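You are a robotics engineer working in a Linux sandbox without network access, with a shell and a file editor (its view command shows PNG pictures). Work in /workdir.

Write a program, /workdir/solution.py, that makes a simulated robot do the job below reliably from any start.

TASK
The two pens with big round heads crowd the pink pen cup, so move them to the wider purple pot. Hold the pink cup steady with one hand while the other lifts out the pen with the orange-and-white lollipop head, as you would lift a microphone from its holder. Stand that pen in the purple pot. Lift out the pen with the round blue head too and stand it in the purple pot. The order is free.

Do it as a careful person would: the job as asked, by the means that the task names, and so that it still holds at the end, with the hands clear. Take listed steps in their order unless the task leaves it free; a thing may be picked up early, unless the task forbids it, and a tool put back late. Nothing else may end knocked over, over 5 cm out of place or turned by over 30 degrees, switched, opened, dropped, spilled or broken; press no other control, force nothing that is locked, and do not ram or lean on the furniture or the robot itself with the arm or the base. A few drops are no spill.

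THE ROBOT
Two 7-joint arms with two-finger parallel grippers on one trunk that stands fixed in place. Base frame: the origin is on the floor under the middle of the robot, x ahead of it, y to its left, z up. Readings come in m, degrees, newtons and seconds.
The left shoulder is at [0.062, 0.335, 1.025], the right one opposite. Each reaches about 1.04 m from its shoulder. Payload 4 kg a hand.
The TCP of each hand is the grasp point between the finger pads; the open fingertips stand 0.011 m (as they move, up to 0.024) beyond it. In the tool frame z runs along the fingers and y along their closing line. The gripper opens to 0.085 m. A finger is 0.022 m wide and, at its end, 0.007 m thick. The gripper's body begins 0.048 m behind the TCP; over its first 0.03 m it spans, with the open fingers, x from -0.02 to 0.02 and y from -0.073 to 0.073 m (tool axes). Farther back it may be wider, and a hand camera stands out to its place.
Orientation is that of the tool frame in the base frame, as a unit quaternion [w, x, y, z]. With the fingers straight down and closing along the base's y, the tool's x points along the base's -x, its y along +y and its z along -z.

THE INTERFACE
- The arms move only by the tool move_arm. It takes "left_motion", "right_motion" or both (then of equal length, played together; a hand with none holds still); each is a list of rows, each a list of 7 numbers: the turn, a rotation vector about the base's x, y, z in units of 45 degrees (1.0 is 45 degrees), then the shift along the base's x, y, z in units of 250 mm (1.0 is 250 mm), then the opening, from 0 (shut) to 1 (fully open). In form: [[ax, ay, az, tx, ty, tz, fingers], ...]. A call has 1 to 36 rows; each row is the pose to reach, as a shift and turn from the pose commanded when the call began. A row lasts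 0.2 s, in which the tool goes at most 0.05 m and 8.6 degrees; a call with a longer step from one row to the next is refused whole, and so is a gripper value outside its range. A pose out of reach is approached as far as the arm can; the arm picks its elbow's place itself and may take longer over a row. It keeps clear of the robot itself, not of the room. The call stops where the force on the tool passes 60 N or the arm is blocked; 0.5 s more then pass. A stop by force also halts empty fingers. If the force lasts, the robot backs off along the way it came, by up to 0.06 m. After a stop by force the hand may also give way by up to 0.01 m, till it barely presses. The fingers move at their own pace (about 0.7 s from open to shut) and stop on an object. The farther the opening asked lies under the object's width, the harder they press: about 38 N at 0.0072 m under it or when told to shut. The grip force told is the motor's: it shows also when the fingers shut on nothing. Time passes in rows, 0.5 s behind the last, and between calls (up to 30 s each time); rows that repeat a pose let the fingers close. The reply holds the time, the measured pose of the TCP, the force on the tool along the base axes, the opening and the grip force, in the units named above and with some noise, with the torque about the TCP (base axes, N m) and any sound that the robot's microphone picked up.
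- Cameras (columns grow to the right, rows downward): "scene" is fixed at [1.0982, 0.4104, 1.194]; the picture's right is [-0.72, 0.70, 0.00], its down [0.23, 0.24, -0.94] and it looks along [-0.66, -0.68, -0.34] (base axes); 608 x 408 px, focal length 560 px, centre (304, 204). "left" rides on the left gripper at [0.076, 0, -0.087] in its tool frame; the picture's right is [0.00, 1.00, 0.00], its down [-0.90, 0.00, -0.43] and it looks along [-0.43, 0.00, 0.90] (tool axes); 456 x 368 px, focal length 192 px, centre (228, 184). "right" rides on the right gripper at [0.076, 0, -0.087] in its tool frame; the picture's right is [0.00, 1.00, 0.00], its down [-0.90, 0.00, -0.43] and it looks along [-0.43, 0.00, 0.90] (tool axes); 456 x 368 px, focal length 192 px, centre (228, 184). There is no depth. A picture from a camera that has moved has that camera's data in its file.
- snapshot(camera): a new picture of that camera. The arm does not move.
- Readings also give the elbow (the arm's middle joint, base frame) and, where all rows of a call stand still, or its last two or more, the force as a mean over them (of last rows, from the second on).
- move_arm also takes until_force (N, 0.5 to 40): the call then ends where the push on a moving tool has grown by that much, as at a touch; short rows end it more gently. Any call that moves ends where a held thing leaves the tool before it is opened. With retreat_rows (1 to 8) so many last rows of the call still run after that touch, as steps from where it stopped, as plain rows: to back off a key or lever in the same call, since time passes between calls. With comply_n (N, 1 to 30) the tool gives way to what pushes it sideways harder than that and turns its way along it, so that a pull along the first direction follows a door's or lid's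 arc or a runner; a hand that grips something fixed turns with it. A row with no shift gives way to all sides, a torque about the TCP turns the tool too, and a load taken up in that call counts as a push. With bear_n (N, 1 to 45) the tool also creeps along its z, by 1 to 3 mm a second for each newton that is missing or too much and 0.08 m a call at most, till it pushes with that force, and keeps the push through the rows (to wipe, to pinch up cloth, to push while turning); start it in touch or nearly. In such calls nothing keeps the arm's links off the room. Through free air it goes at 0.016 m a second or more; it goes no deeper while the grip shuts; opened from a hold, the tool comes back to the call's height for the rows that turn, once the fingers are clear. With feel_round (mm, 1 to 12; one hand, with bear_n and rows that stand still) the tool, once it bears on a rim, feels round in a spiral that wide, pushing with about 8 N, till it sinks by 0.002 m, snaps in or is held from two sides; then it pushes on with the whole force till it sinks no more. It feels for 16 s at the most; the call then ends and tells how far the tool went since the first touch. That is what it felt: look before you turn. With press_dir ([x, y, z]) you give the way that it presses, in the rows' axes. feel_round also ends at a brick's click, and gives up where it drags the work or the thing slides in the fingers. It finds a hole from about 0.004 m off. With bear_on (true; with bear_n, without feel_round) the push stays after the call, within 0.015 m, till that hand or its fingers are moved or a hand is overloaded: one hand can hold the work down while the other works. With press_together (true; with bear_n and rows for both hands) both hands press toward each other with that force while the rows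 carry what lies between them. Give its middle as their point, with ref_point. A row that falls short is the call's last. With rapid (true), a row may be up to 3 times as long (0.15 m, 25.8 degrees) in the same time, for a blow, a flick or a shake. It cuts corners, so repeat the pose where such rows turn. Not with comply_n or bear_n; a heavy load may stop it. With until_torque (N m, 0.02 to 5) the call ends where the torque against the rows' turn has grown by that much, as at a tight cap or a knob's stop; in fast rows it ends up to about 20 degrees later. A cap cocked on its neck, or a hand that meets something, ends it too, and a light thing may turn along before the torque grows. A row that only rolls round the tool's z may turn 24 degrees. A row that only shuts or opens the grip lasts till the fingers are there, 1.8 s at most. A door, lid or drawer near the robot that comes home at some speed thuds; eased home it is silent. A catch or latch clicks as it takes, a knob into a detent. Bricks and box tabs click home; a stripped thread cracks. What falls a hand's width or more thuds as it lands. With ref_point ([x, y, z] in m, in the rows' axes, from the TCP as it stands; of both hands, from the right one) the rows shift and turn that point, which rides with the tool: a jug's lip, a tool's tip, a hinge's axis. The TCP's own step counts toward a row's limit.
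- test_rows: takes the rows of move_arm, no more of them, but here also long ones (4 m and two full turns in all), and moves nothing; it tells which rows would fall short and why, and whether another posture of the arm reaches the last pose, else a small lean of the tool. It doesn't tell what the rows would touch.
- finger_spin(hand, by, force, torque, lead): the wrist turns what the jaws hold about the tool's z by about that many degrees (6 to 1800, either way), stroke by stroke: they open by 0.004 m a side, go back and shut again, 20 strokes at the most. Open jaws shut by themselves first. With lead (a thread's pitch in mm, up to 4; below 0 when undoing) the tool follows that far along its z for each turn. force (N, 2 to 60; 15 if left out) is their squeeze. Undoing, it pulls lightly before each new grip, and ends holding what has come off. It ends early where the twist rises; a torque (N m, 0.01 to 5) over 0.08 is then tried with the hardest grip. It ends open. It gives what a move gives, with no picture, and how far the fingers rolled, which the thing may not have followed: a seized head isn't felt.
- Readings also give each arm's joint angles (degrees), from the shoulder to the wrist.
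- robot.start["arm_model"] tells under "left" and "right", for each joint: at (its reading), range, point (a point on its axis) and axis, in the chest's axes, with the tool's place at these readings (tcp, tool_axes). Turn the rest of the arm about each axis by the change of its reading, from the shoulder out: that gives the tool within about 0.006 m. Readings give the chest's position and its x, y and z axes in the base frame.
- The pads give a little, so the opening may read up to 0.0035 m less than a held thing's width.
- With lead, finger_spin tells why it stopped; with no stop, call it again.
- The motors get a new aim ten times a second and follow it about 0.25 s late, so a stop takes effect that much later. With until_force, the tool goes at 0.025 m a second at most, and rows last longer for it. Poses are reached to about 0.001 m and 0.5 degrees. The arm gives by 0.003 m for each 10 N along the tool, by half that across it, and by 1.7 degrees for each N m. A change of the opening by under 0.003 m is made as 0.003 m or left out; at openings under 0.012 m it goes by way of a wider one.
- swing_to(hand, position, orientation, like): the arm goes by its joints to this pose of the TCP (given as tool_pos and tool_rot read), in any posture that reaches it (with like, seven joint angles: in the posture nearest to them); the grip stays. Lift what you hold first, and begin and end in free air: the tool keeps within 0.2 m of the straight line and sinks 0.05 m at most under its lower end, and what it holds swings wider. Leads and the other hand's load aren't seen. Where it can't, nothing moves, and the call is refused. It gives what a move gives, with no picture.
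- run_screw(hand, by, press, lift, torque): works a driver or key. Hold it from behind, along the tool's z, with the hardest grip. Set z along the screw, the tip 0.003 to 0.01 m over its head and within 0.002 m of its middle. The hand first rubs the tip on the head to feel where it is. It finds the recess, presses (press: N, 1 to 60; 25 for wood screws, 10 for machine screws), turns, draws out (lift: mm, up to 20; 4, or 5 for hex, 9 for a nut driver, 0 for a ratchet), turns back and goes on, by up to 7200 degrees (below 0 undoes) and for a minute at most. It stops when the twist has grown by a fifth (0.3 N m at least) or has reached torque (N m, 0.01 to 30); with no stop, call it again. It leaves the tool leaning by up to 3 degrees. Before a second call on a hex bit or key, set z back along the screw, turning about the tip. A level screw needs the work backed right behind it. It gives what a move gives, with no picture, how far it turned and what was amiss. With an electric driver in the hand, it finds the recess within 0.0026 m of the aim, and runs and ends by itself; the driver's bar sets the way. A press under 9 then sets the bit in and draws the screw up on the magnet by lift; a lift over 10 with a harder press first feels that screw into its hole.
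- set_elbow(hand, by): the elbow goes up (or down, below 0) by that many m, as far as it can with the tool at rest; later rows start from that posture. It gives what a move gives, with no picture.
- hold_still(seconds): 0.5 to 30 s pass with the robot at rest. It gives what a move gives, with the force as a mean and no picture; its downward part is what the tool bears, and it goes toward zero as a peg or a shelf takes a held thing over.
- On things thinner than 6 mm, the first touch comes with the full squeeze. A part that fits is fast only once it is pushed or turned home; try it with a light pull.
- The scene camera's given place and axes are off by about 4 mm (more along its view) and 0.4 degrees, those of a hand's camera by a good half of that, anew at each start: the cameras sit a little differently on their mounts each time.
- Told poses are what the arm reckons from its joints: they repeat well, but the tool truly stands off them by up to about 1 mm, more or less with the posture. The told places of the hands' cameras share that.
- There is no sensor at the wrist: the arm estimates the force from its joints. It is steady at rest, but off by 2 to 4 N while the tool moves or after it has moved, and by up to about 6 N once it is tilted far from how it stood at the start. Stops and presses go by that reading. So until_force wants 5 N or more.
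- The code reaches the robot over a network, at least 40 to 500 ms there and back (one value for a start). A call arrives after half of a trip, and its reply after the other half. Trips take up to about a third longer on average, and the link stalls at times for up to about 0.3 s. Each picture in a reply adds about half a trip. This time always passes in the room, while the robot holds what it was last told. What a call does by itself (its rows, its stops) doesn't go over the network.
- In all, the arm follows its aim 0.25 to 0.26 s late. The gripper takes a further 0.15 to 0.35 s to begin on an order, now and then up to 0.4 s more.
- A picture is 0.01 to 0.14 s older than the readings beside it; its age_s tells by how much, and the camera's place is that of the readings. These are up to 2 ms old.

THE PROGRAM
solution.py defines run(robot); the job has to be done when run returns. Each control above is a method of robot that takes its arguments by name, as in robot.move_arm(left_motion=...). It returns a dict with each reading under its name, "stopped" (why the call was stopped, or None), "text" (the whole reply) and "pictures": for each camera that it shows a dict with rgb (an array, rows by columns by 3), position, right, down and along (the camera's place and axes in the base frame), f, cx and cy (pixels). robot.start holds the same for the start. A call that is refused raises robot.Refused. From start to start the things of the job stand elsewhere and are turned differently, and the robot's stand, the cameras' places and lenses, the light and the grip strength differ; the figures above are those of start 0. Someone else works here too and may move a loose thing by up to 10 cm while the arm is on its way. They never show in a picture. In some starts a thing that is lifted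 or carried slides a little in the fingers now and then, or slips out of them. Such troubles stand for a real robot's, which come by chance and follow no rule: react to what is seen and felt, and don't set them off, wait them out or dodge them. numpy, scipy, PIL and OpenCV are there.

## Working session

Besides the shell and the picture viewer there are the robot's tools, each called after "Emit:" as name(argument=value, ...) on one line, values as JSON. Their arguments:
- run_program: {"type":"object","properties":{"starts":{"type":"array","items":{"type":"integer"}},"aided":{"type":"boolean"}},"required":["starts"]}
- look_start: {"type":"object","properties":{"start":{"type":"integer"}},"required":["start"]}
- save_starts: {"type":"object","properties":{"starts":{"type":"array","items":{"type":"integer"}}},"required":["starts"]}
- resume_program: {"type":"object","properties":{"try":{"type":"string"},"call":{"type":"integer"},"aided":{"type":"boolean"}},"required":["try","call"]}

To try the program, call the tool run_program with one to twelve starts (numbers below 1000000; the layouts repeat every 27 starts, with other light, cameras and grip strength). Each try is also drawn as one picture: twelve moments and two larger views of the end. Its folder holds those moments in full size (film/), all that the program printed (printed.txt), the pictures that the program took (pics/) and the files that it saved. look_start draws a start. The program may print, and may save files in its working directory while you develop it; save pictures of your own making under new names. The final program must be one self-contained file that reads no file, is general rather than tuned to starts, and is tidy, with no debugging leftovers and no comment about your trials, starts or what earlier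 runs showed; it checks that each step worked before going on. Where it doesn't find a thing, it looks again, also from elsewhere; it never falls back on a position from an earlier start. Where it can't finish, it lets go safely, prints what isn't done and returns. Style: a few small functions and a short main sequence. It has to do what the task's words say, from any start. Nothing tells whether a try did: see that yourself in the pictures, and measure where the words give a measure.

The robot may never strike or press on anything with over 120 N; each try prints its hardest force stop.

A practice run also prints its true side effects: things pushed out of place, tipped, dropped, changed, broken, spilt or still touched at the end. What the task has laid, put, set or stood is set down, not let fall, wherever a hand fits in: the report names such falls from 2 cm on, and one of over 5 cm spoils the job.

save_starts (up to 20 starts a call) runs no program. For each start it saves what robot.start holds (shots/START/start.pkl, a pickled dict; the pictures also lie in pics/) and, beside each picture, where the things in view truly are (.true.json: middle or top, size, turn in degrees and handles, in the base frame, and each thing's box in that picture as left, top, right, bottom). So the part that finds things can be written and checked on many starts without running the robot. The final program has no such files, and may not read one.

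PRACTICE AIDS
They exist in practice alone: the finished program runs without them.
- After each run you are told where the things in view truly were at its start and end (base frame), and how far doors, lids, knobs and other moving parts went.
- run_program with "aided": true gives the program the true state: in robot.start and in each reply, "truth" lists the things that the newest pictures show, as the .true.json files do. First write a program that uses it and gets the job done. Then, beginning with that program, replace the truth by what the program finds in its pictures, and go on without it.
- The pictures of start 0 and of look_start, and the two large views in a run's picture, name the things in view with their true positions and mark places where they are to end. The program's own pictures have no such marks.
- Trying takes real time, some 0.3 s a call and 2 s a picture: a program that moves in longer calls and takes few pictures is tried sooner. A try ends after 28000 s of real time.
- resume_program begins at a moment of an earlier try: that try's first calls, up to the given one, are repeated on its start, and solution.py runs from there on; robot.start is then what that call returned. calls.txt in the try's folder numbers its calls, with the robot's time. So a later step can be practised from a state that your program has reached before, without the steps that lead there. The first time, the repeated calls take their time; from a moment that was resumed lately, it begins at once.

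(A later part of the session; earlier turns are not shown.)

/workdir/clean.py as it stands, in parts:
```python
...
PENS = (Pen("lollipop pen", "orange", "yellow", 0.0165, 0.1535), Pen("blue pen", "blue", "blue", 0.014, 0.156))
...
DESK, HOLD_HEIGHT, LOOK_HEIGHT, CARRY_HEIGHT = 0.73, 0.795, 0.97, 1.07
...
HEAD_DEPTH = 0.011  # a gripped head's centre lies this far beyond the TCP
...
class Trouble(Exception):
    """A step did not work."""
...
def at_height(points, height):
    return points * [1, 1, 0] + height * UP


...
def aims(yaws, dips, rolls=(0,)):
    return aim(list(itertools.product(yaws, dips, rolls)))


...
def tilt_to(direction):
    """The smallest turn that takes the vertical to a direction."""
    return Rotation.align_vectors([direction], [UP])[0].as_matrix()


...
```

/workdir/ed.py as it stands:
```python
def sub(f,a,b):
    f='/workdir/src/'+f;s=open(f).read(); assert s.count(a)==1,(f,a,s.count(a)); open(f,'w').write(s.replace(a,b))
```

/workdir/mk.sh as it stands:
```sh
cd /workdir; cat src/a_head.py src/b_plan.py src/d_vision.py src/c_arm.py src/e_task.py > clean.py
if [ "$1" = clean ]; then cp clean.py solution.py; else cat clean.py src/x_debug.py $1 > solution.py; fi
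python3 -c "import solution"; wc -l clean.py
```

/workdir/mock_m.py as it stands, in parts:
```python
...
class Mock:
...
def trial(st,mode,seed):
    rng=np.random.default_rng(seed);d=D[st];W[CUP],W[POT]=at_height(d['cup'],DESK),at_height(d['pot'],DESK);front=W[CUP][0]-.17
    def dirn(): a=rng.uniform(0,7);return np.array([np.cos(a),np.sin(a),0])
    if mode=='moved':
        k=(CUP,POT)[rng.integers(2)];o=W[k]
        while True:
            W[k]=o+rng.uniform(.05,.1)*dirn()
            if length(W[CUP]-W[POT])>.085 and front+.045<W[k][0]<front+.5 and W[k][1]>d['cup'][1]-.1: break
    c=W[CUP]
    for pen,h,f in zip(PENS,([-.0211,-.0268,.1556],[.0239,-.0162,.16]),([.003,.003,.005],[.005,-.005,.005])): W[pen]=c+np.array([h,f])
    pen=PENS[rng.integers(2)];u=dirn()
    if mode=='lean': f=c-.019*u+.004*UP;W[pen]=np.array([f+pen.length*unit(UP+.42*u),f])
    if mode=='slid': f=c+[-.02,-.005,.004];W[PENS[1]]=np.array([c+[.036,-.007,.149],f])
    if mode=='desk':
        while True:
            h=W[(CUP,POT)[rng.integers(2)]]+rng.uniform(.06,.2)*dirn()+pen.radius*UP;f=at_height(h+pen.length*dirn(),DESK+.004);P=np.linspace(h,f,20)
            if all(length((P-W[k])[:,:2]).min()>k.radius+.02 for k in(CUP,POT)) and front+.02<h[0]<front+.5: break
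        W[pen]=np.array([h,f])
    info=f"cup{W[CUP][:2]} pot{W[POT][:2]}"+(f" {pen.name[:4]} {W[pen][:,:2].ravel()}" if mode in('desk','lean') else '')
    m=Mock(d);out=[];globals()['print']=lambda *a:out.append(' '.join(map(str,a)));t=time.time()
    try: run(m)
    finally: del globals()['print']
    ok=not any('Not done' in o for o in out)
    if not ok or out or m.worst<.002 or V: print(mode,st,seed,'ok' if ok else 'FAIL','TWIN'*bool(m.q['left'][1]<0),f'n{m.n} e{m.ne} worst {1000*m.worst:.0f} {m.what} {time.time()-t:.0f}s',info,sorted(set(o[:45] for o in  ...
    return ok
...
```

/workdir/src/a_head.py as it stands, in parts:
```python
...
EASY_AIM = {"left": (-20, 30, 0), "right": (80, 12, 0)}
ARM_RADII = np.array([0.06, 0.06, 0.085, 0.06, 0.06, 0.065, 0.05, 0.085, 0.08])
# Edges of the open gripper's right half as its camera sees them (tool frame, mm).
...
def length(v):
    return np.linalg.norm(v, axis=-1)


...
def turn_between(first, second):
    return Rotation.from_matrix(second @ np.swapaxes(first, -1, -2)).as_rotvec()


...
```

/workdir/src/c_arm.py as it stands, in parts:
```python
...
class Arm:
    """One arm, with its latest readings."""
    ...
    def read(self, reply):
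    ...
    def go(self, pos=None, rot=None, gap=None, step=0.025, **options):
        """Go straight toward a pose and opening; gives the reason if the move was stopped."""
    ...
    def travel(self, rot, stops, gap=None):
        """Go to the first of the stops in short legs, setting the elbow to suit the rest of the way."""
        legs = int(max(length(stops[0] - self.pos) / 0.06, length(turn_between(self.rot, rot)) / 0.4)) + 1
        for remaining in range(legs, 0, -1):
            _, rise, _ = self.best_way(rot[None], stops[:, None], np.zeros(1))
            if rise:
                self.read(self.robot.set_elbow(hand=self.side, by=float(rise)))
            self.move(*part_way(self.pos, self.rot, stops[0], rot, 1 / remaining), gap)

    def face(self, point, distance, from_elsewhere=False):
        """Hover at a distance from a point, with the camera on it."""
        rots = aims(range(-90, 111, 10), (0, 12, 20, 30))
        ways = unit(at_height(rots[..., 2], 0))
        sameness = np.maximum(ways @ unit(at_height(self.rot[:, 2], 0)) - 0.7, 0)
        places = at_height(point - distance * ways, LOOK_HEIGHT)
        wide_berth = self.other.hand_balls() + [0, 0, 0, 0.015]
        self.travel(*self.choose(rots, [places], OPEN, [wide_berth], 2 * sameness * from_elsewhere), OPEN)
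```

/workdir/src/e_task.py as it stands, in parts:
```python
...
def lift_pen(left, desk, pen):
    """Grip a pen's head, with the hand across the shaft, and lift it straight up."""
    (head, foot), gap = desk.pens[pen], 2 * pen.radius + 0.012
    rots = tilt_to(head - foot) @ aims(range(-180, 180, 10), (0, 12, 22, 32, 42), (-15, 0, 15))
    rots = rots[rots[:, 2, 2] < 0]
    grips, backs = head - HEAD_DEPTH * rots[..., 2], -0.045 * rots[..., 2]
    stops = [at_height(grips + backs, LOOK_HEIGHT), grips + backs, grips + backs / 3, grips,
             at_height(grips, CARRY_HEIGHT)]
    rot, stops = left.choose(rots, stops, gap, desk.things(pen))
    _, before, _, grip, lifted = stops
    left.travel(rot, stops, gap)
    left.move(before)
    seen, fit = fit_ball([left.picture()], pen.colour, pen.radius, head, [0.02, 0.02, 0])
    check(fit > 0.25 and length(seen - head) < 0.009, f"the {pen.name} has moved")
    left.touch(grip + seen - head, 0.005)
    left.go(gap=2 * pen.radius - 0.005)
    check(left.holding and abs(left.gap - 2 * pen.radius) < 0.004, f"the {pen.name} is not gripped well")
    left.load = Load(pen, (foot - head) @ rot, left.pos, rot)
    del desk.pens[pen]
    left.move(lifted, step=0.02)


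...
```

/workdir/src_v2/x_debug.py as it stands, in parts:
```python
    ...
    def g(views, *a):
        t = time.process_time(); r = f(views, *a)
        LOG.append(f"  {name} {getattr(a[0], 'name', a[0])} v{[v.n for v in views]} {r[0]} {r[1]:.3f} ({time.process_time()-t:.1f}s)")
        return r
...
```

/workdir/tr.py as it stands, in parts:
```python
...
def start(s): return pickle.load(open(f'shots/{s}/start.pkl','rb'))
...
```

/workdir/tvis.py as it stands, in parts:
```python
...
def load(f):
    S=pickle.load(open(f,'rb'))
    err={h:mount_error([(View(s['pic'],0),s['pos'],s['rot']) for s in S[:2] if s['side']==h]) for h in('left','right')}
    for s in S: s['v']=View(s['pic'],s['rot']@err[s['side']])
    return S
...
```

Emit:
run_program(starts=[307,312,313,314,315,316,317,318])

```text
start 307: the program ran to its end; ended at 221 s after 152 calls; force stops 0; side effects: none; picture: runs/017_start307/film.png
truly, at the start (base frame, m): pink pen cup middle [0.7, -0.13, 0.784], turned -90.0 degrees; lollipop pen middle [0.69, -0.143, 0.817], turned -93.0 degrees; pen pot middle [0.593, 0.044, 0.779], turned 135.0 degrees; blue topper pen middle [0.715, -0.141, 0.818], turned -91.0 degrees; lilac pen middle [0.684, -0.122, 0.813], turned -90.0 degrees; white pen middle [0.697, -0.113, 0.807], turned -90.0 degrees; bookmark ribbon middle [0.543, -0.463, 0.716]; wooden hanger middle [0.673, 0.321, 0.736], turned 157.0 degrees; notebook cover middle [0.733, -0.402, 0.748], turned to -0.0 degrees (shut 0.0, open 182.0); black notebook middle [0.733, -0.403, 0.738], turned -103.0 degrees
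truly, at the end (base frame, m): pink pen cup middle [0.7, -0.13, 0.784], turned -90.0 degrees; lollipop pen middle [0.583, 0.033, 0.804], turned 24.0 degrees; pen pot middle [0.593, 0.044, 0.779], turned 135.0 degrees; blue topper pen middle [0.602, 0.056, 0.804], turned 108.0 degrees; lilac pen middle [0.683, -0.122, 0.813], turned -90.0 degrees; white pen middle [0.697, -0.112, 0.807], turned -85.0 degrees; notebook cover middle [0.733, -0.402, 0.748], turned to -0.0 degrees (shut 0.0, open 182.0); black notebook middle [0.733, -0.403, 0.738], turned -103.0 degrees; wooden hanger middle [0.673, 0.321, 0.736], turned 157.0 degrees
truly, parts that move: notebook cover turns from 0 (shut) to 182 (open) degrees: -0 at the start, -0 to -0 on the way, -0 at the end; shoe box lid turns from 0 (shut) to 100 (open) degrees: 31.4 at the start, 31.4 to 31.4 on the way, 31.4 at the end; monitor power button slides from 0 (shut) to 2 (open) mm: -0 at the start, -0 to -0 on the way, -0 at the end; top pink drawer slides from 0 (shut) to 360 (open) mm: 0 at the start, 0 to 0 on the way, 0 at the end

start 312: the program ran to its end; ended at 221 s after 149 calls; force stops 0; side effects: none; picture: runs/017_start312/film.png
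truly, at the start (base frame, m): pink pen cup middle [0.75, -0.13, 0.784], turned -90.0 degrees; lollipop pen middle [0.74, -0.143, 0.817], turned -93.0 degrees; pen pot middle [0.688, 0.024, 0.779], turned 127.0 degrees; blue topper pen middle [0.765, -0.141, 0.818], turned -91.0 degrees; lilac pen middle [0.734, -0.122, 0.813], turned -90.0 degrees; white pen middle [0.747, -0.113, 0.807], turned -90.0 degrees; bookmark ribbon middle [0.593, -0.463, 0.716]
truly, at the end (base frame, m): pink pen cup middle [0.751, -0.13, 0.784], turned -91.0 degrees; lollipop pen middle [0.702, 0.027, 0.804], turned -24.0 degrees; pen pot middle [0.688, 0.024, 0.779], turned 127.0 degrees; blue topper pen middle [0.689, 0.042, 0.805], turned -38.0 degrees; lilac pen middle [0.735, -0.121, 0.813], turned -91.0 degrees; white pen middle [0.748, -0.112, 0.807], turned -86.0 degrees; notebook cover middle [0.783, -0.402, 0.748], turned to -0.0 degrees (shut 0.0, open 182.0); black notebook middle [0.783, -0.402, 0.738], turned -103.0 degrees; wooden hanger middle [0.723, 0.321, 0.736], turned 158.0 degrees; bookmark ribbon middle [0.593, -0.463, 0.716]
truly, parts that move: notebook cover turns from 0 (shut) to 182 (open) degrees: -0 at the start, -0 to -0 on the way, -0 at the end; monitor power button slides from 0 (shut) to 2 (open) mm: -0 at the start, -0 to -0 on the way, -0 at the end; top pink drawer slides from 0 (shut) to 360 (open) mm: 0 at the start, 0 to 0 on the way, 0 at the end

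start 313: the program ran to its end; ended at 238 s after 148 calls; force stops 0; side effects: none; picture: runs/017_start313/film.png
truly, at the start (base frame, m): pink pen cup middle [0.8, -0.08, 0.784], turned -90.0 degrees; lollipop pen middle [0.79, -0.093, 0.817], turned -93.0 degrees; pen pot middle [0.99, 0.035, 0.779], turned -139.0 degrees; blue topper pen middle [0.815, -0.091, 0.818], turned -91.0 degrees; bookmark ribbon middle [0.643, -0.413, 0.716]; lilac pen middle [0.784, -0.072, 0.813], turned -90.0 degrees; white pen middle [0.797, -0.063, 0.807], turned -90.0 degrees
truly, at the end (base frame, m): pink pen cup middle [0.802, -0.08, 0.784], turned -91.0 degrees; lollipop pen middle [0.979, 0.043, 0.804], turned -105.0 degrees; pen pot middle [0.99, 0.035, 0.779], turned -139.0 degrees; blue topper pen middle [0.988, 0.056, 0.809], turned -169.0 degrees; white pen middle [0.798, -0.063, 0.807], turned -90.0 degrees; lilac pen middle [0.786, -0.072, 0.813], turned -91.0 degrees; monitor middle [1.226, -0.016, 0.886], turned -89.0 degrees; notebook cover middle [0.833, -0.352, 0.748], turned to -0.0 degrees (shut 0.0, open 182.0); black notebook middle [0.833, -0.352, 0.738], turned -103.0 degrees; monitor power button middle [1.192, -0.227, 0.745], slid to -0.0 (shut 0.0, open 0.002); monitor cord middle [1.182, -0.165, 0.655]; wooden hanger middle [0.773, 0.371, 0.736], turned 158.0 degrees
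truly, parts that move: notebook cover turns from 0 (shut) to 182 (open) degrees: -0 at the start, -0 to -0 on the way, -0 at the end; monitor power button slides from 0 (shut) to 2 (open) mm: -0 at the start, -0 to -0 on the way, -0 at the end

start 314: the program ran to its end; ended at 227 s after 140 calls; force stops 0; side effects: none; picture: runs/017_start314/film.png
truly, at the start (base frame, m): pink pen cup middle [0.75, -0.08, 0.784], turned -90.0 degrees; lollipop pen middle [0.74, -0.093, 0.817], turned -93.0 degrees; pen pot middle [0.751, 0.023, 0.779], turned 110.0 degrees; blue topper pen middle [0.765, -0.091, 0.818], turned -91.0 degrees; bookmark ribbon middle [0.593, -0.413, 0.716]; lilac pen middle [0.734, -0.072, 0.813], turned -90.0 degrees; white pen middle [0.747, -0.063, 0.807], turned -90.0 degrees
truly, at the end (base frame, m): pink pen cup middle [0.751, -0.08, 0.784], turned -90.0 degrees; lollipop pen middle [0.744, 0.035, 0.804], turned -134.0 degrees; pen pot middle [0.751, 0.023, 0.779], turned 110.0 degrees; blue topper pen middle [0.762, 0.013, 0.804], turned -74.0 degrees; lilac pen middle [0.735, -0.072, 0.813], turned -91.0 degrees; white pen middle [0.747, -0.063, 0.807], turned -89.0 degrees; notebook cover middle [0.783, -0.352, 0.748], turned to -0.0 degrees (shut 0.0, open 182.0); black notebook middle [0.783, -0.353, 0.738], turned -103.0 degrees; wooden hanger middle [0.723, 0.371, 0.736], turned 157.0 degrees
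truly, parts that move: notebook cover turns from 0 (shut) to 182 (open) degrees: -0 at the start, -0 to -0 on the way, -0 at the end; monitor power button slides from 0 (shut) to 2 (open) mm: -0 at the start, -0 to -0 on the way, -0 at the end; top pink drawer slides from 0 (shut) to 360 (open) mm: 0 at the start, 0 to 0 on the way, 0 at the end

start 315: the program ran to its end; ended at 251 s after 141 calls; force stops 0; side effects: none; picture: runs/017_start315/film.png
truly, at the start (base frame, m): pink pen cup middle [0.8, -0.13, 0.784], turned -90.0 degrees; lollipop pen middle [0.79, -0.143, 0.817], turned -93.0 degrees; pen pot middle [0.852, 0.032, 0.779], turned 114.0 degrees; blue topper pen middle [0.815, -0.141, 0.818], turned -91.0 degrees; lilac pen middle [0.784, -0.122, 0.813], turned -90.0 degrees; white pen middle [0.797, -0.113, 0.807], turned -90.0 degrees; bookmark ribbon middle [0.643, -0.463, 0.716]
truly, at the end (base frame, m): pink pen cup middle [0.8, -0.129, 0.784], turned -90.0 degrees; lollipop pen middle [0.845, 0.044, 0.804], turned -101.0 degrees; pen pot middle [0.852, 0.032, 0.779], turned 114.0 degrees; blue topper pen middle [0.866, 0.026, 0.804], turned -109.0 degrees; white pen middle [0.799, -0.111, 0.807], turned -86.0 degrees; lilac pen middle [0.783, -0.121, 0.813], turned -92.0 degrees; notebook cover middle [0.833, -0.402, 0.748], turned to -0.0 degrees (shut 0.0, open 182.0); black notebook middle [0.833, -0.403, 0.738], turned -103.0 degrees; wooden hanger middle [0.773, 0.321, 0.736], turned 157.0 degrees; monitor middle [1.226, -0.067, 0.886], turned -89.0 degrees
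truly, parts that move: notebook cover turns from 0 (shut) to 182 (open) degrees: -0 at the start, -0 to -0 on the way, -0 at the end; shoe box lid turns from 0 (shut) to 100 (open) degrees: 31.4 at the start, 31.4 to 31.4 on the way, 31.4 at the end; top pink drawer slides from 0 (shut) to 360 (open) mm: 0 at the start, 0 to 0 on the way, 0 at the end; monitor power button slides from 0 (shut) to 2 (open) mm: -0 at the start, -0 to -0 on the way, -0 at the end

start 316: the program ran to its end; ended at 246 s after 154 calls; force stops 0; side effects: none; picture: runs/017_start316/film.png
truly, at the start (base frame, m): pink pen cup middle [0.75, -0.08, 0.784], turned -90.0 degrees; lollipop pen middle [0.74, -0.093, 0.817], turned -93.0 degrees; pen pot middle [0.942, 0.133, 0.779], turned 88.0 degrees; blue topper pen middle [0.765, -0.091, 0.818], turned -91.0 degrees; white pen middle [0.747, -0.063, 0.807], turned -90.0 degrees; lilac pen middle [0.734, -0.072, 0.813], turned -90.0 degrees; bookmark ribbon middle [0.593, -0.413, 0.716]; wooden hanger middle [0.723, 0.371, 0.736], turned 157.0 degrees
truly, at the end (base frame, m): pink pen cup middle [0.751, -0.08, 0.784], turned -91.0 degrees; lollipop pen middle [0.954, 0.14, 0.804], turned 13.0 degrees; pen pot middle [0.942, 0.133, 0.779], turned 88.0 degrees; blue topper pen middle [0.929, 0.125, 0.805], turned -116.0 degrees; white pen middle [0.748, -0.063, 0.807], turned -87.0 degrees; lilac pen middle [0.735, -0.071, 0.813], turned -92.0 degrees; monitor middle [1.176, -0.017, 0.886], turned -89.0 degrees; wooden hanger middle [0.723, 0.371, 0.736], turned 157.0 degrees; notebook cover middle [0.783, -0.352, 0.748], turned to -0.0 degrees (shut 0.0, open 182.0); black notebook middle [0.783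, -0.353, 0.738], turned -103.0 degrees; monitor cord middle [1.132, -0.165, 0.655]
truly, parts that move: notebook cover turns from 0 (shut) to 182 (open) degrees: -0 at the start, -0 to -0 on the way, -0 at the end; monitor power button slides from 0 (shut) to 2 (open) mm: -0 at the start, -0 to -0 on the way, -0 at the end; top pink drawer slides from 0 (shut) to 360 (open) mm: 0 at the start, 0 to 0 on the way, 0 at the end

start 317: the program ran to its end; ended at 253 s after 158 calls; force stops 0; side effects: none; picture: runs/017_start317/film.png
truly, at the start (base frame, m): pink pen cup middle [0.75, -0.08, 0.784], turned -90.0 degrees; lollipop pen middle [0.74, -0.093, 0.817], turned -93.0 degrees; pen pot middle [0.966, 0.037, 0.779], turned -13.0 degrees; blue topper pen middle [0.765, -0.091, 0.818], turned -91.0 degrees
truly, at the end (base frame, m): pink pen cup middle [0.752, -0.08, 0.784], turned -91.0 degrees; lollipop pen middle [0.954, 0.046, 0.805], turned -149.0 degrees; pen pot middle [0.966, 0.037, 0.779], turned -13.0 degrees; blue topper pen middle [0.974, 0.052, 0.805], turned -37.0 degrees; white pen middle [0.748, -0.063, 0.807], turned -91.0 degrees; lilac pen middle [0.735, -0.073, 0.812], turned -95.0 degrees; monitor middle [1.176, -0.017, 0.886], turned -89.0 degrees; notebook cover middle [0.783, -0.352, 0.748], turned to -0.0 degrees (shut 0.0, open 182.0); black notebook middle [0.783, -0.353, 0.738], turned -103.0 degrees; monitor cord middle [1.132, -0.165, 0.655]; wooden hanger middle [0.723, 0.371, 0.736], turned 157.0 degrees
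truly, parts that move: notebook cover turns from 0 (shut) to 182 (open) degrees: -0 at the start, -0 to -0 on the way, -0 at the end; monitor power button slides from 0 (shut) to 2 (open) mm: -0 at the start, -0 to -0 on the way, -0 at the end

start 318: the program ran to its end; ended at 209 s after 131 calls; force stops 0; side effects: none; picture: runs/017_start318/film.png
truly, at the start (base frame, m): pink pen cup middle [0.75, -0.08, 0.784], turned -90.0 degrees; lollipop pen middle [0.74, -0.093, 0.817], turned -93.0 degrees; pen pot middle [0.876, 0.071, 0.779], turned -122.0 degrees; blue topper pen middle [0.765, -0.091, 0.818], turned -91.0 degrees; white pen middle [0.747, -0.063, 0.807], turned -90.0 degrees; lilac pen middle [0.734, -0.072, 0.813], turned -90.0 degrees; bookmark ribbon middle [0.593, -0.413, 0.716]; wooden hanger middle [0.723, 0.371, 0.736], turned 158.0 degrees
truly, at the end (base frame, m): pink pen cup middle [0.752, -0.079, 0.784], turned -90.0 degrees; lollipop pen middle [0.871, 0.085, 0.804], turned -56.0 degrees; pen pot middle [0.876, 0.071, 0.779], turned -122.0 degrees; blue topper pen middle [0.859, 0.066, 0.805], turned -70.0 degrees; white pen middle [0.748, -0.062, 0.807], turned -89.0 degrees; lilac pen middle [0.735, -0.071, 0.813], turned -90.0 degrees; notebook cover middle [0.783, -0.352, 0.748], turned to -0.0 degrees (shut 0.0, open 182.0); monitor middle [1.176, -0.016, 0.886], turned -89.0 degrees; black notebook middle [0.783, -0.352, 0.738], turned -103.0 degrees; wooden hanger middle [0.723, 0.371, 0.736], turned 158.0 degrees
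truly, parts that move: notebook cover turns from 0 (shut) to 182 (open) degrees: -0 at the start, -0 to -0 on the way, -0 at the end; monitor power button slides from 0 (shut) to 2 (open) mm: -0 at the start, -0 to -0 on the way, -0 at the end; top pink drawer slides from 0 (shut) to 360 (open) mm: 0 at the start, 0 to 0 on the way, 0 at the end
Trouble: stopped in row 3 (left hand): the held thing left the tool; the commanded pose is now the measured one
```

```bash
cd /workdir && cat > st.py <<'E'
import re,glob,sys,numpy as np
pat=re.compile(r'([\d.]+) (\S+) ([lr]) \[(.*?)\] \[(.*?)\] g([\d.]+) f(\S+) F\[(.*?)\] el\[(.*?)\] q\[(.*?)\](.*)')
for f in sorted(glob.glob('runs/'+sys.argv[1]+'*/log.txt')):
    R=[m for m in map(pat.match,open(f)) if m];v=lambda s:np.array(s.split(),float)
    M=[m for m in R if m[2]!='swing'];held=0
    for a,b in zip(R,R[1:]):
        if a[3]=='l': h=float(a[7])>4
        if a[2]!='swing' and h: held+=float(b[1])-float(a[1])
    gaps=[min(eval(l.split('gaps ')[1].split(' (')[0])) for l in open(f) if 'choose left' in l]
    print(f[5:-8],'elbow',max(v(m[9])[2] for m in M),'F',max(int(np.linalg.norm(v(m[8]))) for m in M),'set_e',sum(m[2]=='set_e' for m in M),f'held {held:.0f}s','gaps',gaps,[m[11][-40:] for m in R if m[11].strip() and 'as was asked' not in m[11]])
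E
python3 st.py 017; grep -n -B14 -A22 "left the tool" runs/017_start318/log.txt | cut -c1-170; cat m1.txt
```

```text
017_start307 elbow 1.33 F 3 set_e 8 held 90s gaps [0, 42, 42, 13, 35, 35] []
017_start312 elbow 1.34 F 5 set_e 4 held 90s gaps [1, 43, 39, 14, 44, 16] []
017_start313 elbow 1.27 F 5 set_e 4 held 103s gaps [4, 38, 37, 11, 15, 18] []
017_start314 elbow 1.3 F 9 set_e 2 held 90s gaps [14, 43, 41, 14, 15, 15] []
017_start315 elbow 1.33 F 8 set_e 1 held 104s gaps [3, 43, 41, 13, 23, 20] []
017_start316 elbow 1.32 F 5 set_e 7 held 104s gaps [1, 43, 42, 9, 42, 26] []
017_start317 elbow 1.33 F 7 set_e 6 held 104s gaps [2, 43, 26, 9, 22, 8] []
017_start318 elbow 1.33 F 6 set_e 6 held 86s gaps [5, 34, 11, 12, 10] [' commanded pose is now the measured one ']
57-74.4 move_ r [ 0.675 -0.36   0.97 ] [80 12  0] g85.3 f0 F[ 0 -2  0] el[ 0.31 -0.67  1.02] q[-52  91 -91  54  14  78  87]  
58-  choose left n1944 [-9 29  8] gaps [96, 34, 113, 103, 89, 382] (2.4s)
59-78.5 move_ l [ 0.747 -0.055  1.069] [-11  34  24] g32.6 f18 F[-1 -1  1] el[0.41 0.29 1.25] q[  7  58 -74  72 108  66 -52]  
60-80.0 move_ l [ 0.776 -0.007  1.07 ] [-10  32  19] g32.6 f18 F[-1  0  0] el[0.42 0.34 1.25] q[  1  58 -76  74 111  63 -57]  
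61-81.4 move_ l [0.804 0.042 1.07 ] [-10  31  14] g32.6 f18 F[-2  1 -1] el[0.42 0.37 1.24] q[ -5  59 -77  76 113  59 -61]  
62-82.8 move_ l [0.833 0.089 1.071] [-9 29  8] g32.6 f19 F[-2  1 -2] el[0.42 0.41 1.23] q[-11  61 -78  76 116  56 -65]  
63-84.3 move_ r [ 0.703 -0.307  0.969] [78 12  0] g85.3 f0 F[ 0 -2  2] el[ 0.33 -0.65  1.03] q[-48  91 -90  58  13  70  85]  
64-85.6 move_ r [ 0.731 -0.256  0.97 ] [76 12  0] g85.3 f0 F[ 1 -2  1] el[ 0.35 -0.63  1.03] q[-44  90 -89  60  13  61  84]  
65-87.0 move_ r [ 0.757 -0.204  0.97 ] [74 12  0] g85.3 f0 F[-1 -2  0] el[ 0.38 -0.6   1.03] q[-39  90 -90  60  14  54  82]  
66-88.4 move_ r [ 0.785 -0.151  0.97 ] [72 12  0] g85.3 f0 F[ 1 -2  2] el[ 0.41 -0.57  1.03] q[-33  90 -89  58  14  48  80]  
67-89.7 move_ r [ 0.813 -0.1    0.97 ] [70 12  0] g85.3 f0 F[ 0 -1  0] el[ 0.43 -0.53  1.04] q[-27  89 -88  54  14  43  79]  
68-snap 7 right
69-92.1 move_ r [ 0.776 -0.064  0.97 ] [53 12  0] g85.3 f0 F[0 0 1] el[ 0.41 -0.55  1.09] q[-31  82 -77  86  17   0  63]  
70-93.7 move_ r [ 0.741 -0.028  0.97 ] [37 12  0] g85.3 f0 F[ 1 -2  0] el[ 0.42 -0.48  1.18] q[-21  69 -64 104   2 -39  59]  
71:95.1 move_ r [0.705 0.008 0.971] [20 12  0] g85.3 f0 F[ 3 -3  0] el[ 0.44 -0.36  1.2 ] q[ -4  66 -61 109 -18 -70  59] stopped in row 3 (left hand): the held thing left
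72-96.0 move_ l [0.832 0.089 1.07 ] [-9 29  8] g27.5 f0 F[-2  1 -2] el[0.42 0.41 1.23] q[-11  61 -78  76 116  56 -65]  
73-97.7 move_ r [ 0.705 -0.049  0.971] [30 12  0] g85.3 f0 F[ 3 -2  1] el[ 0.42 -0.47  1.2 ] q[-20  66 -62 114  -4 -53  57]  
74-99.0 move_ r [ 0.705 -0.106  0.97 ] [40 12  0] g85.3 f0 F[ 1 -3  0] el[ 0.37 -0.56  1.18] q[-35  70 -67 112  13 -32  54]  
75-100.3 move_ r [ 0.705 -0.164  0.971] [50 12  0] g85.3 f0 F[ 2 -3  1] el[ 0.33 -0.64  1.11] q[-48  79 -77 104  27  -4  54]  
76-101.8 move_ r [ 0.705 -0.222  0.97 ] [60 12  0] g85.3 f0 F[ 2 -1  1] el[ 0.3  -0.67  1.02] q[-53  91 -91  90  30  26  63]  
77-103.3 move_ r [ 0.705 -0.277  0.97 ] [70 12  0] g85.3 f0 F[ 1 -1  0] el[ 0.31 -0.67  1.  ] q[-52  95 -97  73  26  52  73]  
78-104.7 move_ r [ 0.706 -0.335  0.971] [80 12  0] g85.3 f0 F[ 2 -1  0] el[ 0.34 -0.64  1.  ] q[ -46   94 -100   49   22   80   83]  
79-106.5 move_ l [0.797 0.063 1.05 ] [-11  29   7] g85.3 f0 F[0 2 1] el[0.42 0.4  1.24] q[-10  60 -77  83 119  57 -73]  
80-107.6 move_ l [0.762 0.036 1.03 ] [-13  29   5] g85.3 f0 F[-2 -1 -1] el[0.42 0.4  1.23] q[ -9  61 -78  89 123  60 -80]  
81-108.9 move_ l [0.727 0.008 1.011] [-16  30   3] g85.3 f0 F[-1  0 -2] el[0.42 0.38 1.23] q[ -7  62 -78  94 125  63 -86]  
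82-110.0 move_ l [ 0.691 -0.018  0.99 ] [-18  30   2] g85.3 f0 F[-2  1 -1] el[0.43 0.37 1.22] q[ -4  63 -78  99 128  66 -93]  
83-111.1 move_ l [ 0.657 -0.046  0.969] [-20  30   0] g85.3 f0 F[-2  1  0] el[0.44 0.35 1.21] q[ -1  65 -77 103 131  70 -98]  
84-112.8 move_ r [ 0.715 -0.282  0.97 ] [80 12  0] g85.3 f0 F[ 1 -1  0] el[ 0.35 -0.63  1.  ] q[-44  94 -98  54  22  72  81]  
85-114.1 move_ r [ 0.725 -0.227  0.97 ] [80 12  0] g85.3 f0 F[ 1 -4  0] el[ 0.37 -0.61  1.01] q[-41  94 -97  58  22  65  80]  
86-snap 8 left
87-snap 9 right
88-  fit_vessel pink cup v[8, 9] [ 0.751 -0.08   0.73 ] 0.618 (0.1s)
89-  fit_vessel purple pot v[8, 9] [0.874 0.07  0.73 ] 0.643 (0.1s)
90-  fit_ball orange v[8, 9] [0.838 0.106 0.861] 0.324 (0.2s)
91-  fit_shaft lollipop pen v[8, 9] [0.901 0.054 0.731] 0.032 (0.4s)
92-  fit_ball blue v[8, 9] [ 0.772 -0.096  0.889] 0.643 (0.4s)
93-  fit_shaft blue pen v[8, 9] [ 0.758 -0.087  0.734] 0.026 (0.4s)
moved 7 7 FAIL  n77 e7 worst 9 ('l', 'hand', 'lift_pen', 'move_pen') 47s cup[ 0.75 -0.08] pot[ 1.015 -0.01 ] ['Trouble: no free way for the left hand', 'Trouble: the right arm fell short']
moved 16 16 ok TWIN n58 e9 worst -3 ('l', 'hand', 'stand_pen', 'move_pen') 23s cup[ 0.8  -0.08] pot[1.047 0.079] []
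moved 23 23 ok  n70 e5 worst 8 ('r', 'blue pen', 'stand_back', 'run') 23s cup[ 0.801 -0.016] pot[0.794 0.118] ['Trouble: the left arm fell short']
moved 26 of 27
```

View /workdir/runs/017_start318/film.png

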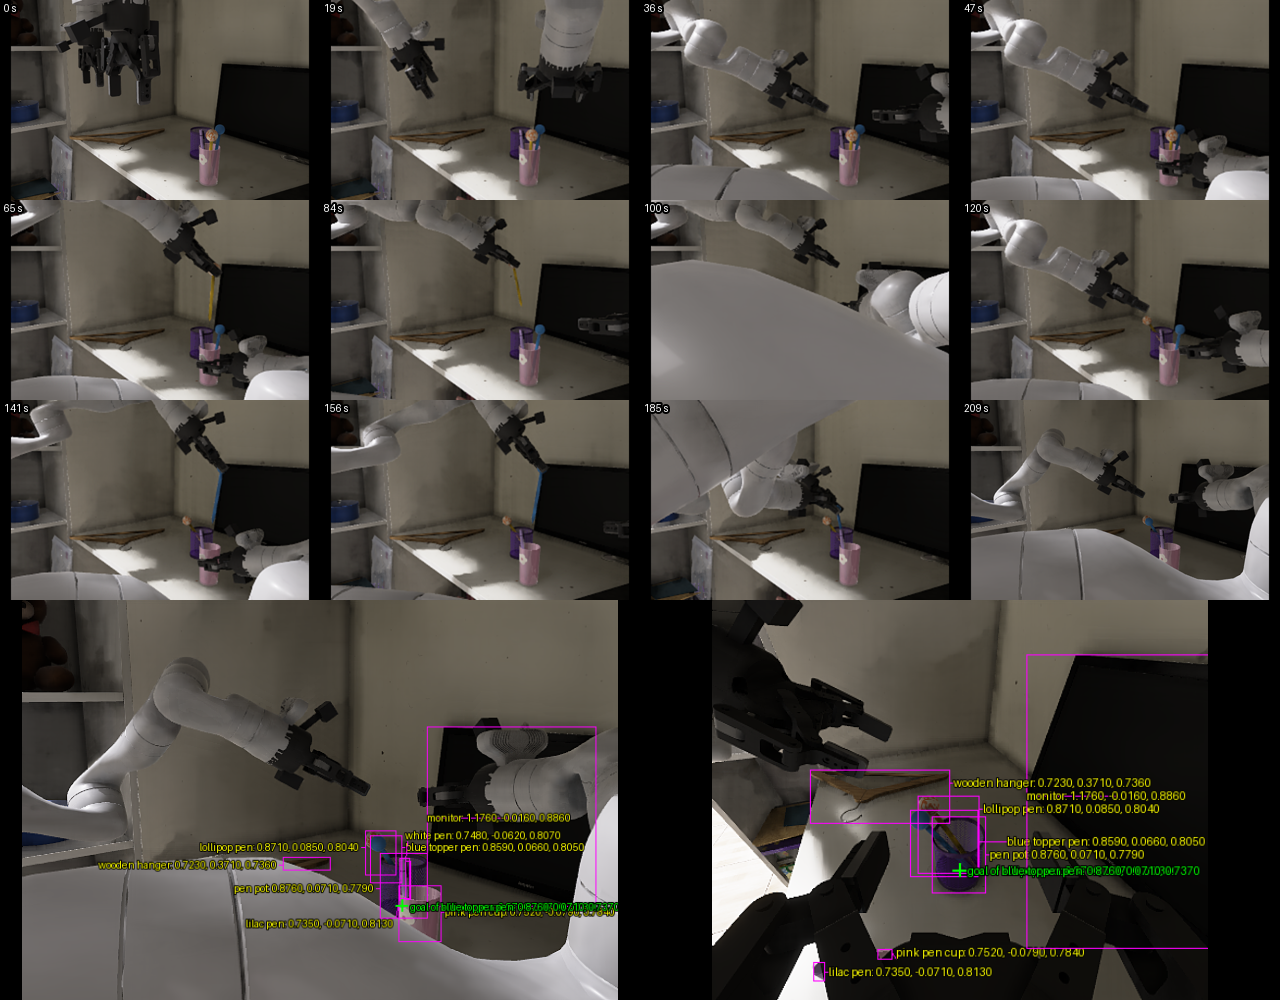

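```bash
cd /workdir && python3 - <<'E'
from ed import sub
sub('c_arm.py','''in short legs, setting''','''leg by leg, setting''')
sub('c_arm.py','''        legs = int(max(length(stops[0] - self.pos) / 0.06, length(turn_between(self.rot, rot)) / 0.4)) + 1
        for remaining in range(legs, 0, -1):
''','''        distance = max(length(stops[0] - self.pos), 0.15 * length(turn_between(self.rot, rot)))
        for remaining in range(int(distance / LEG[self.side]) + 1, 0, -1):
''')
sub('c_arm.py','- 0.7, 0)','- 0.78, 0)')
sub('a_head.py','''ARM_RADII =''','''LEG = {"left": 0.06, "right": 0.3}  # longest move between two checks of the elbow; the left one runs near the bed
ARM_RADII =''')
E
sh mk.sh; sleep 420; cat m1.txt
```

```text
766 clean.py
moved 7 7 FAIL  n77 e7 worst 9 ('l', 'hand', 'lift_pen', 'move_pen') 47s cup[ 0.75 -0.08] pot[ 1.015 -0.01 ] ['Trouble: no free way for the left hand', 'Trouble: the right arm fell short']
moved 16 16 ok TWIN n58 e9 worst -3 ('l', 'hand', 'stand_pen', 'move_pen') 23s cup[ 0.8  -0.08] pot[1.047 0.079] []
moved 23 23 ok  n70 e5 worst 8 ('r', 'blue pen', 'stand_back', 'run') 23s cup[ 0.801 -0.016] pot[0.794 0.118] ['Trouble: the left arm fell short']
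moved 26 of 27
lean 18 18 ok  n58 e4 worst -0 ('l', 'hand', 'lift_pen', 'move_pen') 26s cup[ 0.8  -0.13] pot[0.852 0.032] blue [ 0.813 -0.169  0.794 -0.112] []
lean 23 23 ok  n58 e5 worst -2 ('l', 'hand', 'lift_pen', 'move_pen') 23s cup[ 0.75 -0.08] pot[0.794 0.118] loll [ 0.741 -0.119  0.754 -0.061] []
lean 27 of 27
desk 0 0 FAIL  n69 e2 worst 13 ('l', 'hand', 'lift_pen', 'move_pen') 26s cup[ 0.8  -0.13] pot[0.723 0.018] blue [ 0.788  0.026  0.918 -0.061] ['Trouble: no free way for the left hand']
desk 1 1 FAIL  n69 e2 worst 10 ('r', 'blue pen', 'move_pen', 'run') 27s cup[ 0.8  -0.08] pot[ 0.914 -0.032] loll [ 0.989 -0.004  0.901  0.122] ['Trouble: no free way for the left hand']
```

```bash
cd /workdir && pkill -f mock_m.py; sleep 1; pkill -f mock_m.py; python3 - <<'E'
s=open('mock.py').read()
s=s.replace("m=Mock(d);out=[];globals()['print']=lambda *a:out.append(' '.join(map(str,a)))","m=Mock(d);out=[];import traceback;globals()['print']=lambda *a:out.append((str(a[1])[:14]+' '+'>'.join(f.name for f in traceback.extract_tb(a[1].__traceback__)[2:-1])) if len(a)>1 else a[0])")
s=s.replace("o[:45]","o[:70]")
open('mock.py','w').write(s)
E
export OMP_NUM_THREADS=1; (timeout 570 python3 mock.py desk "range(0,14)" > m1.txt 2>&1 &) ; timeout 570 python3 mock.py desk "range(14,28)" > m2.txt 2>&1; sleep 5; cat m1.txt m2.txt
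```

```text
desk 0 0 FAIL  n97 e2 worst 13 ('l', 'hand', 'lift_pen', 'move_pen') 35s cup[ 0.8  -0.13] pot[0.723 0.018] blue [ 0.788  0.026  0.918 -0.061] ['no free way fo lift_pen']
desk 1 1 FAIL  n109 e1 worst 10 ('r', 'blue pen', 'move_pen', 'run') 34s cup[ 0.8  -0.08] pot[ 0.914 -0.032] loll [ 0.989 -0.004  0.901  0.122] ['no free way fo lift_pen']
desk 2 2 FAIL  n97 e1 worst 17 ('l', 'hand', 'lift_pen', 'move_pen') 36s cup[ 0.8  -0.03] pot[0.762 0.065] blue [ 0.939  0.074  0.863 -0.062] ['no free way fo lift_pen']
desk 3 3 FAIL  n87 e1 worst 17 ('l', 'hand', 'lift_pen', 'move_pen') 35s cup[ 0.8  -0.08] pot[0.808 0.031] blue [ 0.73  -0.05   0.591 -0.122] ['no free way fo lift_pen']
desk 4 4 FAIL  n96 e3 worst 16 ('r', 'lollipop pen', 'move_pen', 'run') 34s cup[0.75 0.02] pot[0.921 0.043] blue [0.809 0.182 0.962 0.154] ['no free way fo lift_pen']
desk 5 5 FAIL  n140 e3 worst 17 ('r', 'lollipop pen', 'move_pen', 'run') 43s cup[ 0.75 -0.03] pot[0.694 0.096] blue [0.639 0.216 0.784 0.274] ['no free way fo lift_pen']
desk 6 6 FAIL  n93 e1 worst 10 ('r', 'blue pen', 'move_pen', 'run') 32s cup[ 0.8  -0.13] pot[ 0.738 -0.021] loll [ 0.81   0.006  0.955 -0.044] ['no free way fo lift_pen']
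desk 7 7 FAIL  n201 e13 worst 16 ('r', 'lollipop pen', 'move_pen', 'run') 48s cup[ 0.75 -0.08] pot[0.953 0.061] blue [0.952 0.23  0.873 0.364] ['no free way fo lift_pen']
desk 8 8 FAIL  n87 e2 worst 16 ('r', 'lollipop pen', 'move_pen', 'run') 34s cup[ 0.75 -0.08] pot[0.746 0.089] blue [ 0.826 -0.152  0.979 -0.182] ['no free way fo lift_pen']
desk 9 9 ok  n100 e9 worst 9 ('l', 'hand', 'lift_pen', 'move_pen') 34s cup[ 0.7  -0.13] pot[0.616 0.064] loll [0.795 0.09  0.945 0.118] ['no free way fo lift_pen']
desk 10 10 FAIL  n136 e5 worst 16 ('r', 'lollipop pen', 'move_pen', 'run') 38s cup[ 0.7  -0.13] pot[0.593 0.044] blue [0.681 0.196 0.541 0.129] ['no free way fo lift_pen']
desk 11 11 FAIL  n98 e2 worst 10 ('r', 'blue pen', 'move_pen', 'run') 37s cup[ 0.8  -0.08] pot[0.878 0.108] loll [ 0.941 -0.051  1.02   0.081] ['no free way fo lift_pen']
desk 12 12 FAIL  n93 e5 worst 16 ('r', 'lollipop pen', 'move_pen', 'run') 34s cup[ 0.75 -0.08] pot[0.975 0.091] blue [0.777 0.002 0.657 0.102] ['no free way fo lift_pen']
desk 14 14 FAIL  n94 e5 worst 9 ('l', 'hand', 'lift_pen', 'move_pen') 46s cup[ 0.7  -0.13] pot[ 0.588 -0.117] loll [ 0.75  -0.289  0.597 -0.309] ['no free way fo lift_pen']
desk 15 15 FAIL  n106 e4 worst 17 ('r', 'lollipop pen', 'move_pen', 'run') 40s cup[ 0.75 -0.13] pot[0.688 0.024] blue [ 0.885 -0.273  1.03  -0.33 ] ['no free way fo lift_pen']
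desk 16 16 FAIL TWIN n104 e5 worst 16 ('l', 'hand', 'lift_pen', 'move_pen') 34s cup[ 0.8  -0.08] pot[0.99  0.035] blue [ 0.934  0.082  0.879 -0.063] ['no free way fo lift_pen']
desk 18 18 FAIL  n90 e5 worst 13 ('l', 'hand', 'lift_pen', 'move_pen') 38s cup[ 0.8  -0.13] pot[0.852 0.032] blue [ 0.883 -0.076  1.02  -0.   ] ['no free way fo lift_pen', 'the right arm  carry_to_pot>face>travel>move']
desk 19 19 FAIL  n94 e3 worst 17 ('r', 'lollipop pen', 'move_pen', 'run') 36s cup[ 0.75 -0.08] pot[0.942 0.133] blue [ 0.84  -0.04   0.751  0.089] ['no free way fo lift_pen']
desk 20 20 FAIL  n92 e3 worst 17 ('r', 'lollipop pen', 'move_pen', 'run') 32s cup[ 0.75 -0.08] pot[0.966 0.037] blue [ 0.683 -0.118  0.533 -0.075] ['no free way fo lift_pen']
desk 21 21 FAIL  n192 e12 worst 9 ('l', 'hand', 'lift_pen', 'move_pen') 47s cup[ 0.75 -0.08] pot[0.876 0.071] loll [1.005 0.164 0.96  0.017] ['no free way fo lift_pen']
desk 22 22 FAIL  n94 e5 worst 9 ('l', 'hand', 'lift_pen', 'move_pen') 32s cup[ 0.8  -0.13] pot[1.    0.079] blue [ 0.79  -0.202  0.634 -0.213] ['no free way fo lift_pen']
desk 25 25 FAIL  n97 e1 worst 17 ('l', 'hand', 'lift_pen', 'move_pen') 34s cup[ 0.8  -0.03] pot[0.834 0.132] blue [ 0.976 -0.007  1.079  0.11 ] ['no free way fo lift_pen']
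desk 26 26 FAIL  n87 e2 worst 17 ('l', 'hand', 'lift_pen', 'move_pen') 30s cup[ 0.75 -0.08] pot[0.729 0.082] blue [ 0.769 -0.147  0.899 -0.234] ['no free way fo lift_pen']
desk 4 of 14
```

```bash
cd /workdir && python3 - <<'E'
from ed import sub
sub('e_task.py','''    rots = tilt_to(head - foot) @ aims(range(-180, 180, 10), (0, 12, 22, 32, 42), (-15, 0, 15))
    rots = rots[rots[:, 2, 2] < 0]
    grips, backs = head - HEAD_DEPTH * rots[..., 2], -0.045 * rots[..., 2]
    stops = [at_height(grips + backs, LOOK_HEIGHT), grips + backs, grips + backs / 3, grips,
             at_height(grips, CARRY_HEIGHT)]
''','''    lying = head[2] < HOLD_HEIGHT
    dips, rolls = (range(-10, 51, 12), range(-45, 46, 15)) if lying else ((0, 12, 22, 32, 42), (-15, 0, 15))
    rots = tilt_to(head - foot) @ aims(range(-180, 180, 10), dips, rolls)
    rots = rots[rots[:, 2, 2] < 0]
    grips = at_height(head, max(head[2], DESK + 0.02)) - HEAD_DEPTH * rots[..., 2]
    backs = -0.045 * rots[..., 2]
    stops = [at_height(grips + backs, LOOK_HEIGHT), grips + backs, grips + backs / 3, grips,
             at_height(grips, LOOK_HEIGHT if lying else CARRY_HEIGHT)]
''')
E
sh mk.sh; export OMP_NUM_THREADS=1; (timeout 570 python3 mock.py desk "range(0,14)" > m1.txt 2>&1 &) ; timeout 570 python3 mock.py desk "range(14,28)" > m2.txt 2>&1; sleep 5; cat m1.txt m2.txt
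```

```text
769 clean.py
desk 0 0 FAIL  n97 e2 worst 13 ('l', 'hand', 'lift_pen', 'move_pen') 41s cup[ 0.8  -0.13] pot[0.723 0.018] blue [ 0.788  0.026  0.918 -0.061] ['no free way fo lift_pen']
desk 1 1 FAIL  n109 e1 worst 10 ('r', 'blue pen', 'move_pen', 'run') 43s cup[ 0.8  -0.08] pot[ 0.914 -0.032] loll [ 0.989 -0.004  0.901  0.122] ['no free way fo lift_pen']
desk 2 2 ok  n77 e2 worst -1 ('l', 'lollipop pen', 'lift_pen', 'move_pen') 32s cup[ 0.8  -0.03] pot[0.762 0.065] blue [ 0.939  0.074  0.863 -0.062] []
desk 6 6 ok  n77 e2 worst 2 ('l', 'pot', 'move_pen', 'run') 29s cup[ 0.8  -0.13] pot[ 0.738 -0.021] loll [ 0.81   0.006  0.955 -0.044] []
desk 8 8 FAIL  n87 e2 worst 16 ('r', 'lollipop pen', 'move_pen', 'run') 57s cup[ 0.75 -0.08] pot[0.746 0.089] blue [ 0.826 -0.152  0.979 -0.182] ['no free way fo lift_pen']
desk 11 11 FAIL  n98 e2 worst 10 ('r', 'blue pen', 'move_pen', 'run') 57s cup[ 0.8  -0.08] pot[0.878 0.108] loll [ 0.941 -0.051  1.02   0.081] ['no free way fo lift_pen']
desk 12 12 FAIL  n93 e5 worst 16 ('r', 'lollipop pen', 'move_pen', 'run') 53s cup[ 0.75 -0.08] pot[0.975 0.091] blue [0.777 0.002 0.657 0.102] ['no free way fo lift_pen']
desk 13 13 FAIL  n79 e7 worst 9 ('l', 'pot', 'lift_pen', 'move_pen') 47s cup[ 0.8  -0.03] pot[0.691 0.029] blue [0.837 0.032 0.992 0.046] ['no free way fo carry_to_pot>plan_standing']
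desk 8 of 14
desk 13 13 FAIL  n79 e3 worst 13 ('l', 'hand', 'lift_pen', 'move_pen') 29s cup[ 0.8  -0.03] pot[0.691 0.029] blue [0.837 0.032 0.992 0.046] ['no free way fo lift_pen']
desk 1 of 14
desk 14 14 FAIL  n94 e5 worst 9 ('l', 'hand', 'lift_pen', 'move_pen') 77s cup[ 0.7  -0.13] pot[ 0.588 -0.117] loll [ 0.75  -0.289  0.597 -0.309] ['no free way fo lift_pen']
desk 15 15 FAIL  n106 e4 worst 17 ('r', 'lollipop pen', 'move_pen', 'run') 74s cup[ 0.75 -0.13] pot[0.688 0.024] blue [ 0.885 -0.273  1.03  -0.33 ] ['no free way fo lift_pen']
desk 18 18 FAIL  n90 e5 worst 13 ('l', 'hand', 'lift_pen', 'move_pen') 52s cup[ 0.8  -0.13] pot[0.852 0.032] blue [ 0.883 -0.076  1.02  -0.   ] ['no free way fo lift_pen', 'the right arm  carry_to_pot>face>travel>move']
desk 19 19 FAIL  n94 e3 worst 17 ('r', 'lollipop pen', 'move_pen', 'run') 55s cup[ 0.75 -0.08] pot[0.942 0.133] blue [ 0.84  -0.04   0.751  0.089] ['no free way fo lift_pen']
desk 21 21 ok  n88 e9 worst -2 ('l', 'pot', 'stand_pen', 'move_pen') 31s cup[ 0.75 -0.08] pot[0.876 0.071] loll [1.005 0.164 0.96  0.017] []
desk 22 22 FAIL  n94 e5 worst 9 ('l', 'hand', 'lift_pen', 'move_pen') 52s cup[ 0.8  -0.13] pot[1.    0.079] blue [ 0.79  -0.202  0.634 -0.213] ['no free way fo lift_pen']
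desk 24 24 ok  n70 e2 worst 1 ('l', 'pot', 'stand_pen', 'move_pen') 26s cup[ 0.75 -0.08] pot[0.818 0.043] loll [ 0.621 -0.135  0.515 -0.246] []
desk 25 25 FAIL  n97 e1 worst 17 ('l', 'hand', 'lift_pen', 'move_pen') 55s cup[ 0.8  -0.03] pot[0.834 0.132] blue [ 0.976 -0.007  1.079  0.11 ] ['no free way fo lift_pen']
```

```bash
cd /workdir && cat > src/x_drop.py <<'E'
_move = Arm.move
DROP = {}
def move(self, pos, rot=None, gap=None, step=0.025):
    _move(self, pos, rot, gap, step)
    if self.load:
        DROP.setdefault('rng', np.random.default_rng(int(abs(self.robot.start['left_tool_pos'][0]) * 1e4)))
        DROP.setdefault('pen', PENS[DROP['rng'].integers(2)]); DROP.setdefault('n', DROP['rng'].integers(1, 4))
        if self.load.pen == DROP['pen']:
            DROP['n'] -= 1
            if DROP['n'] == 0:
                self.go(gap=self.gap + .008); self.go(); self.go()
                raise Trouble('TEST DROP ' + self.load.pen.name)
Arm.move = move
E
sh mk.sh src/x_drop.py
```

```text
769 clean.py
```

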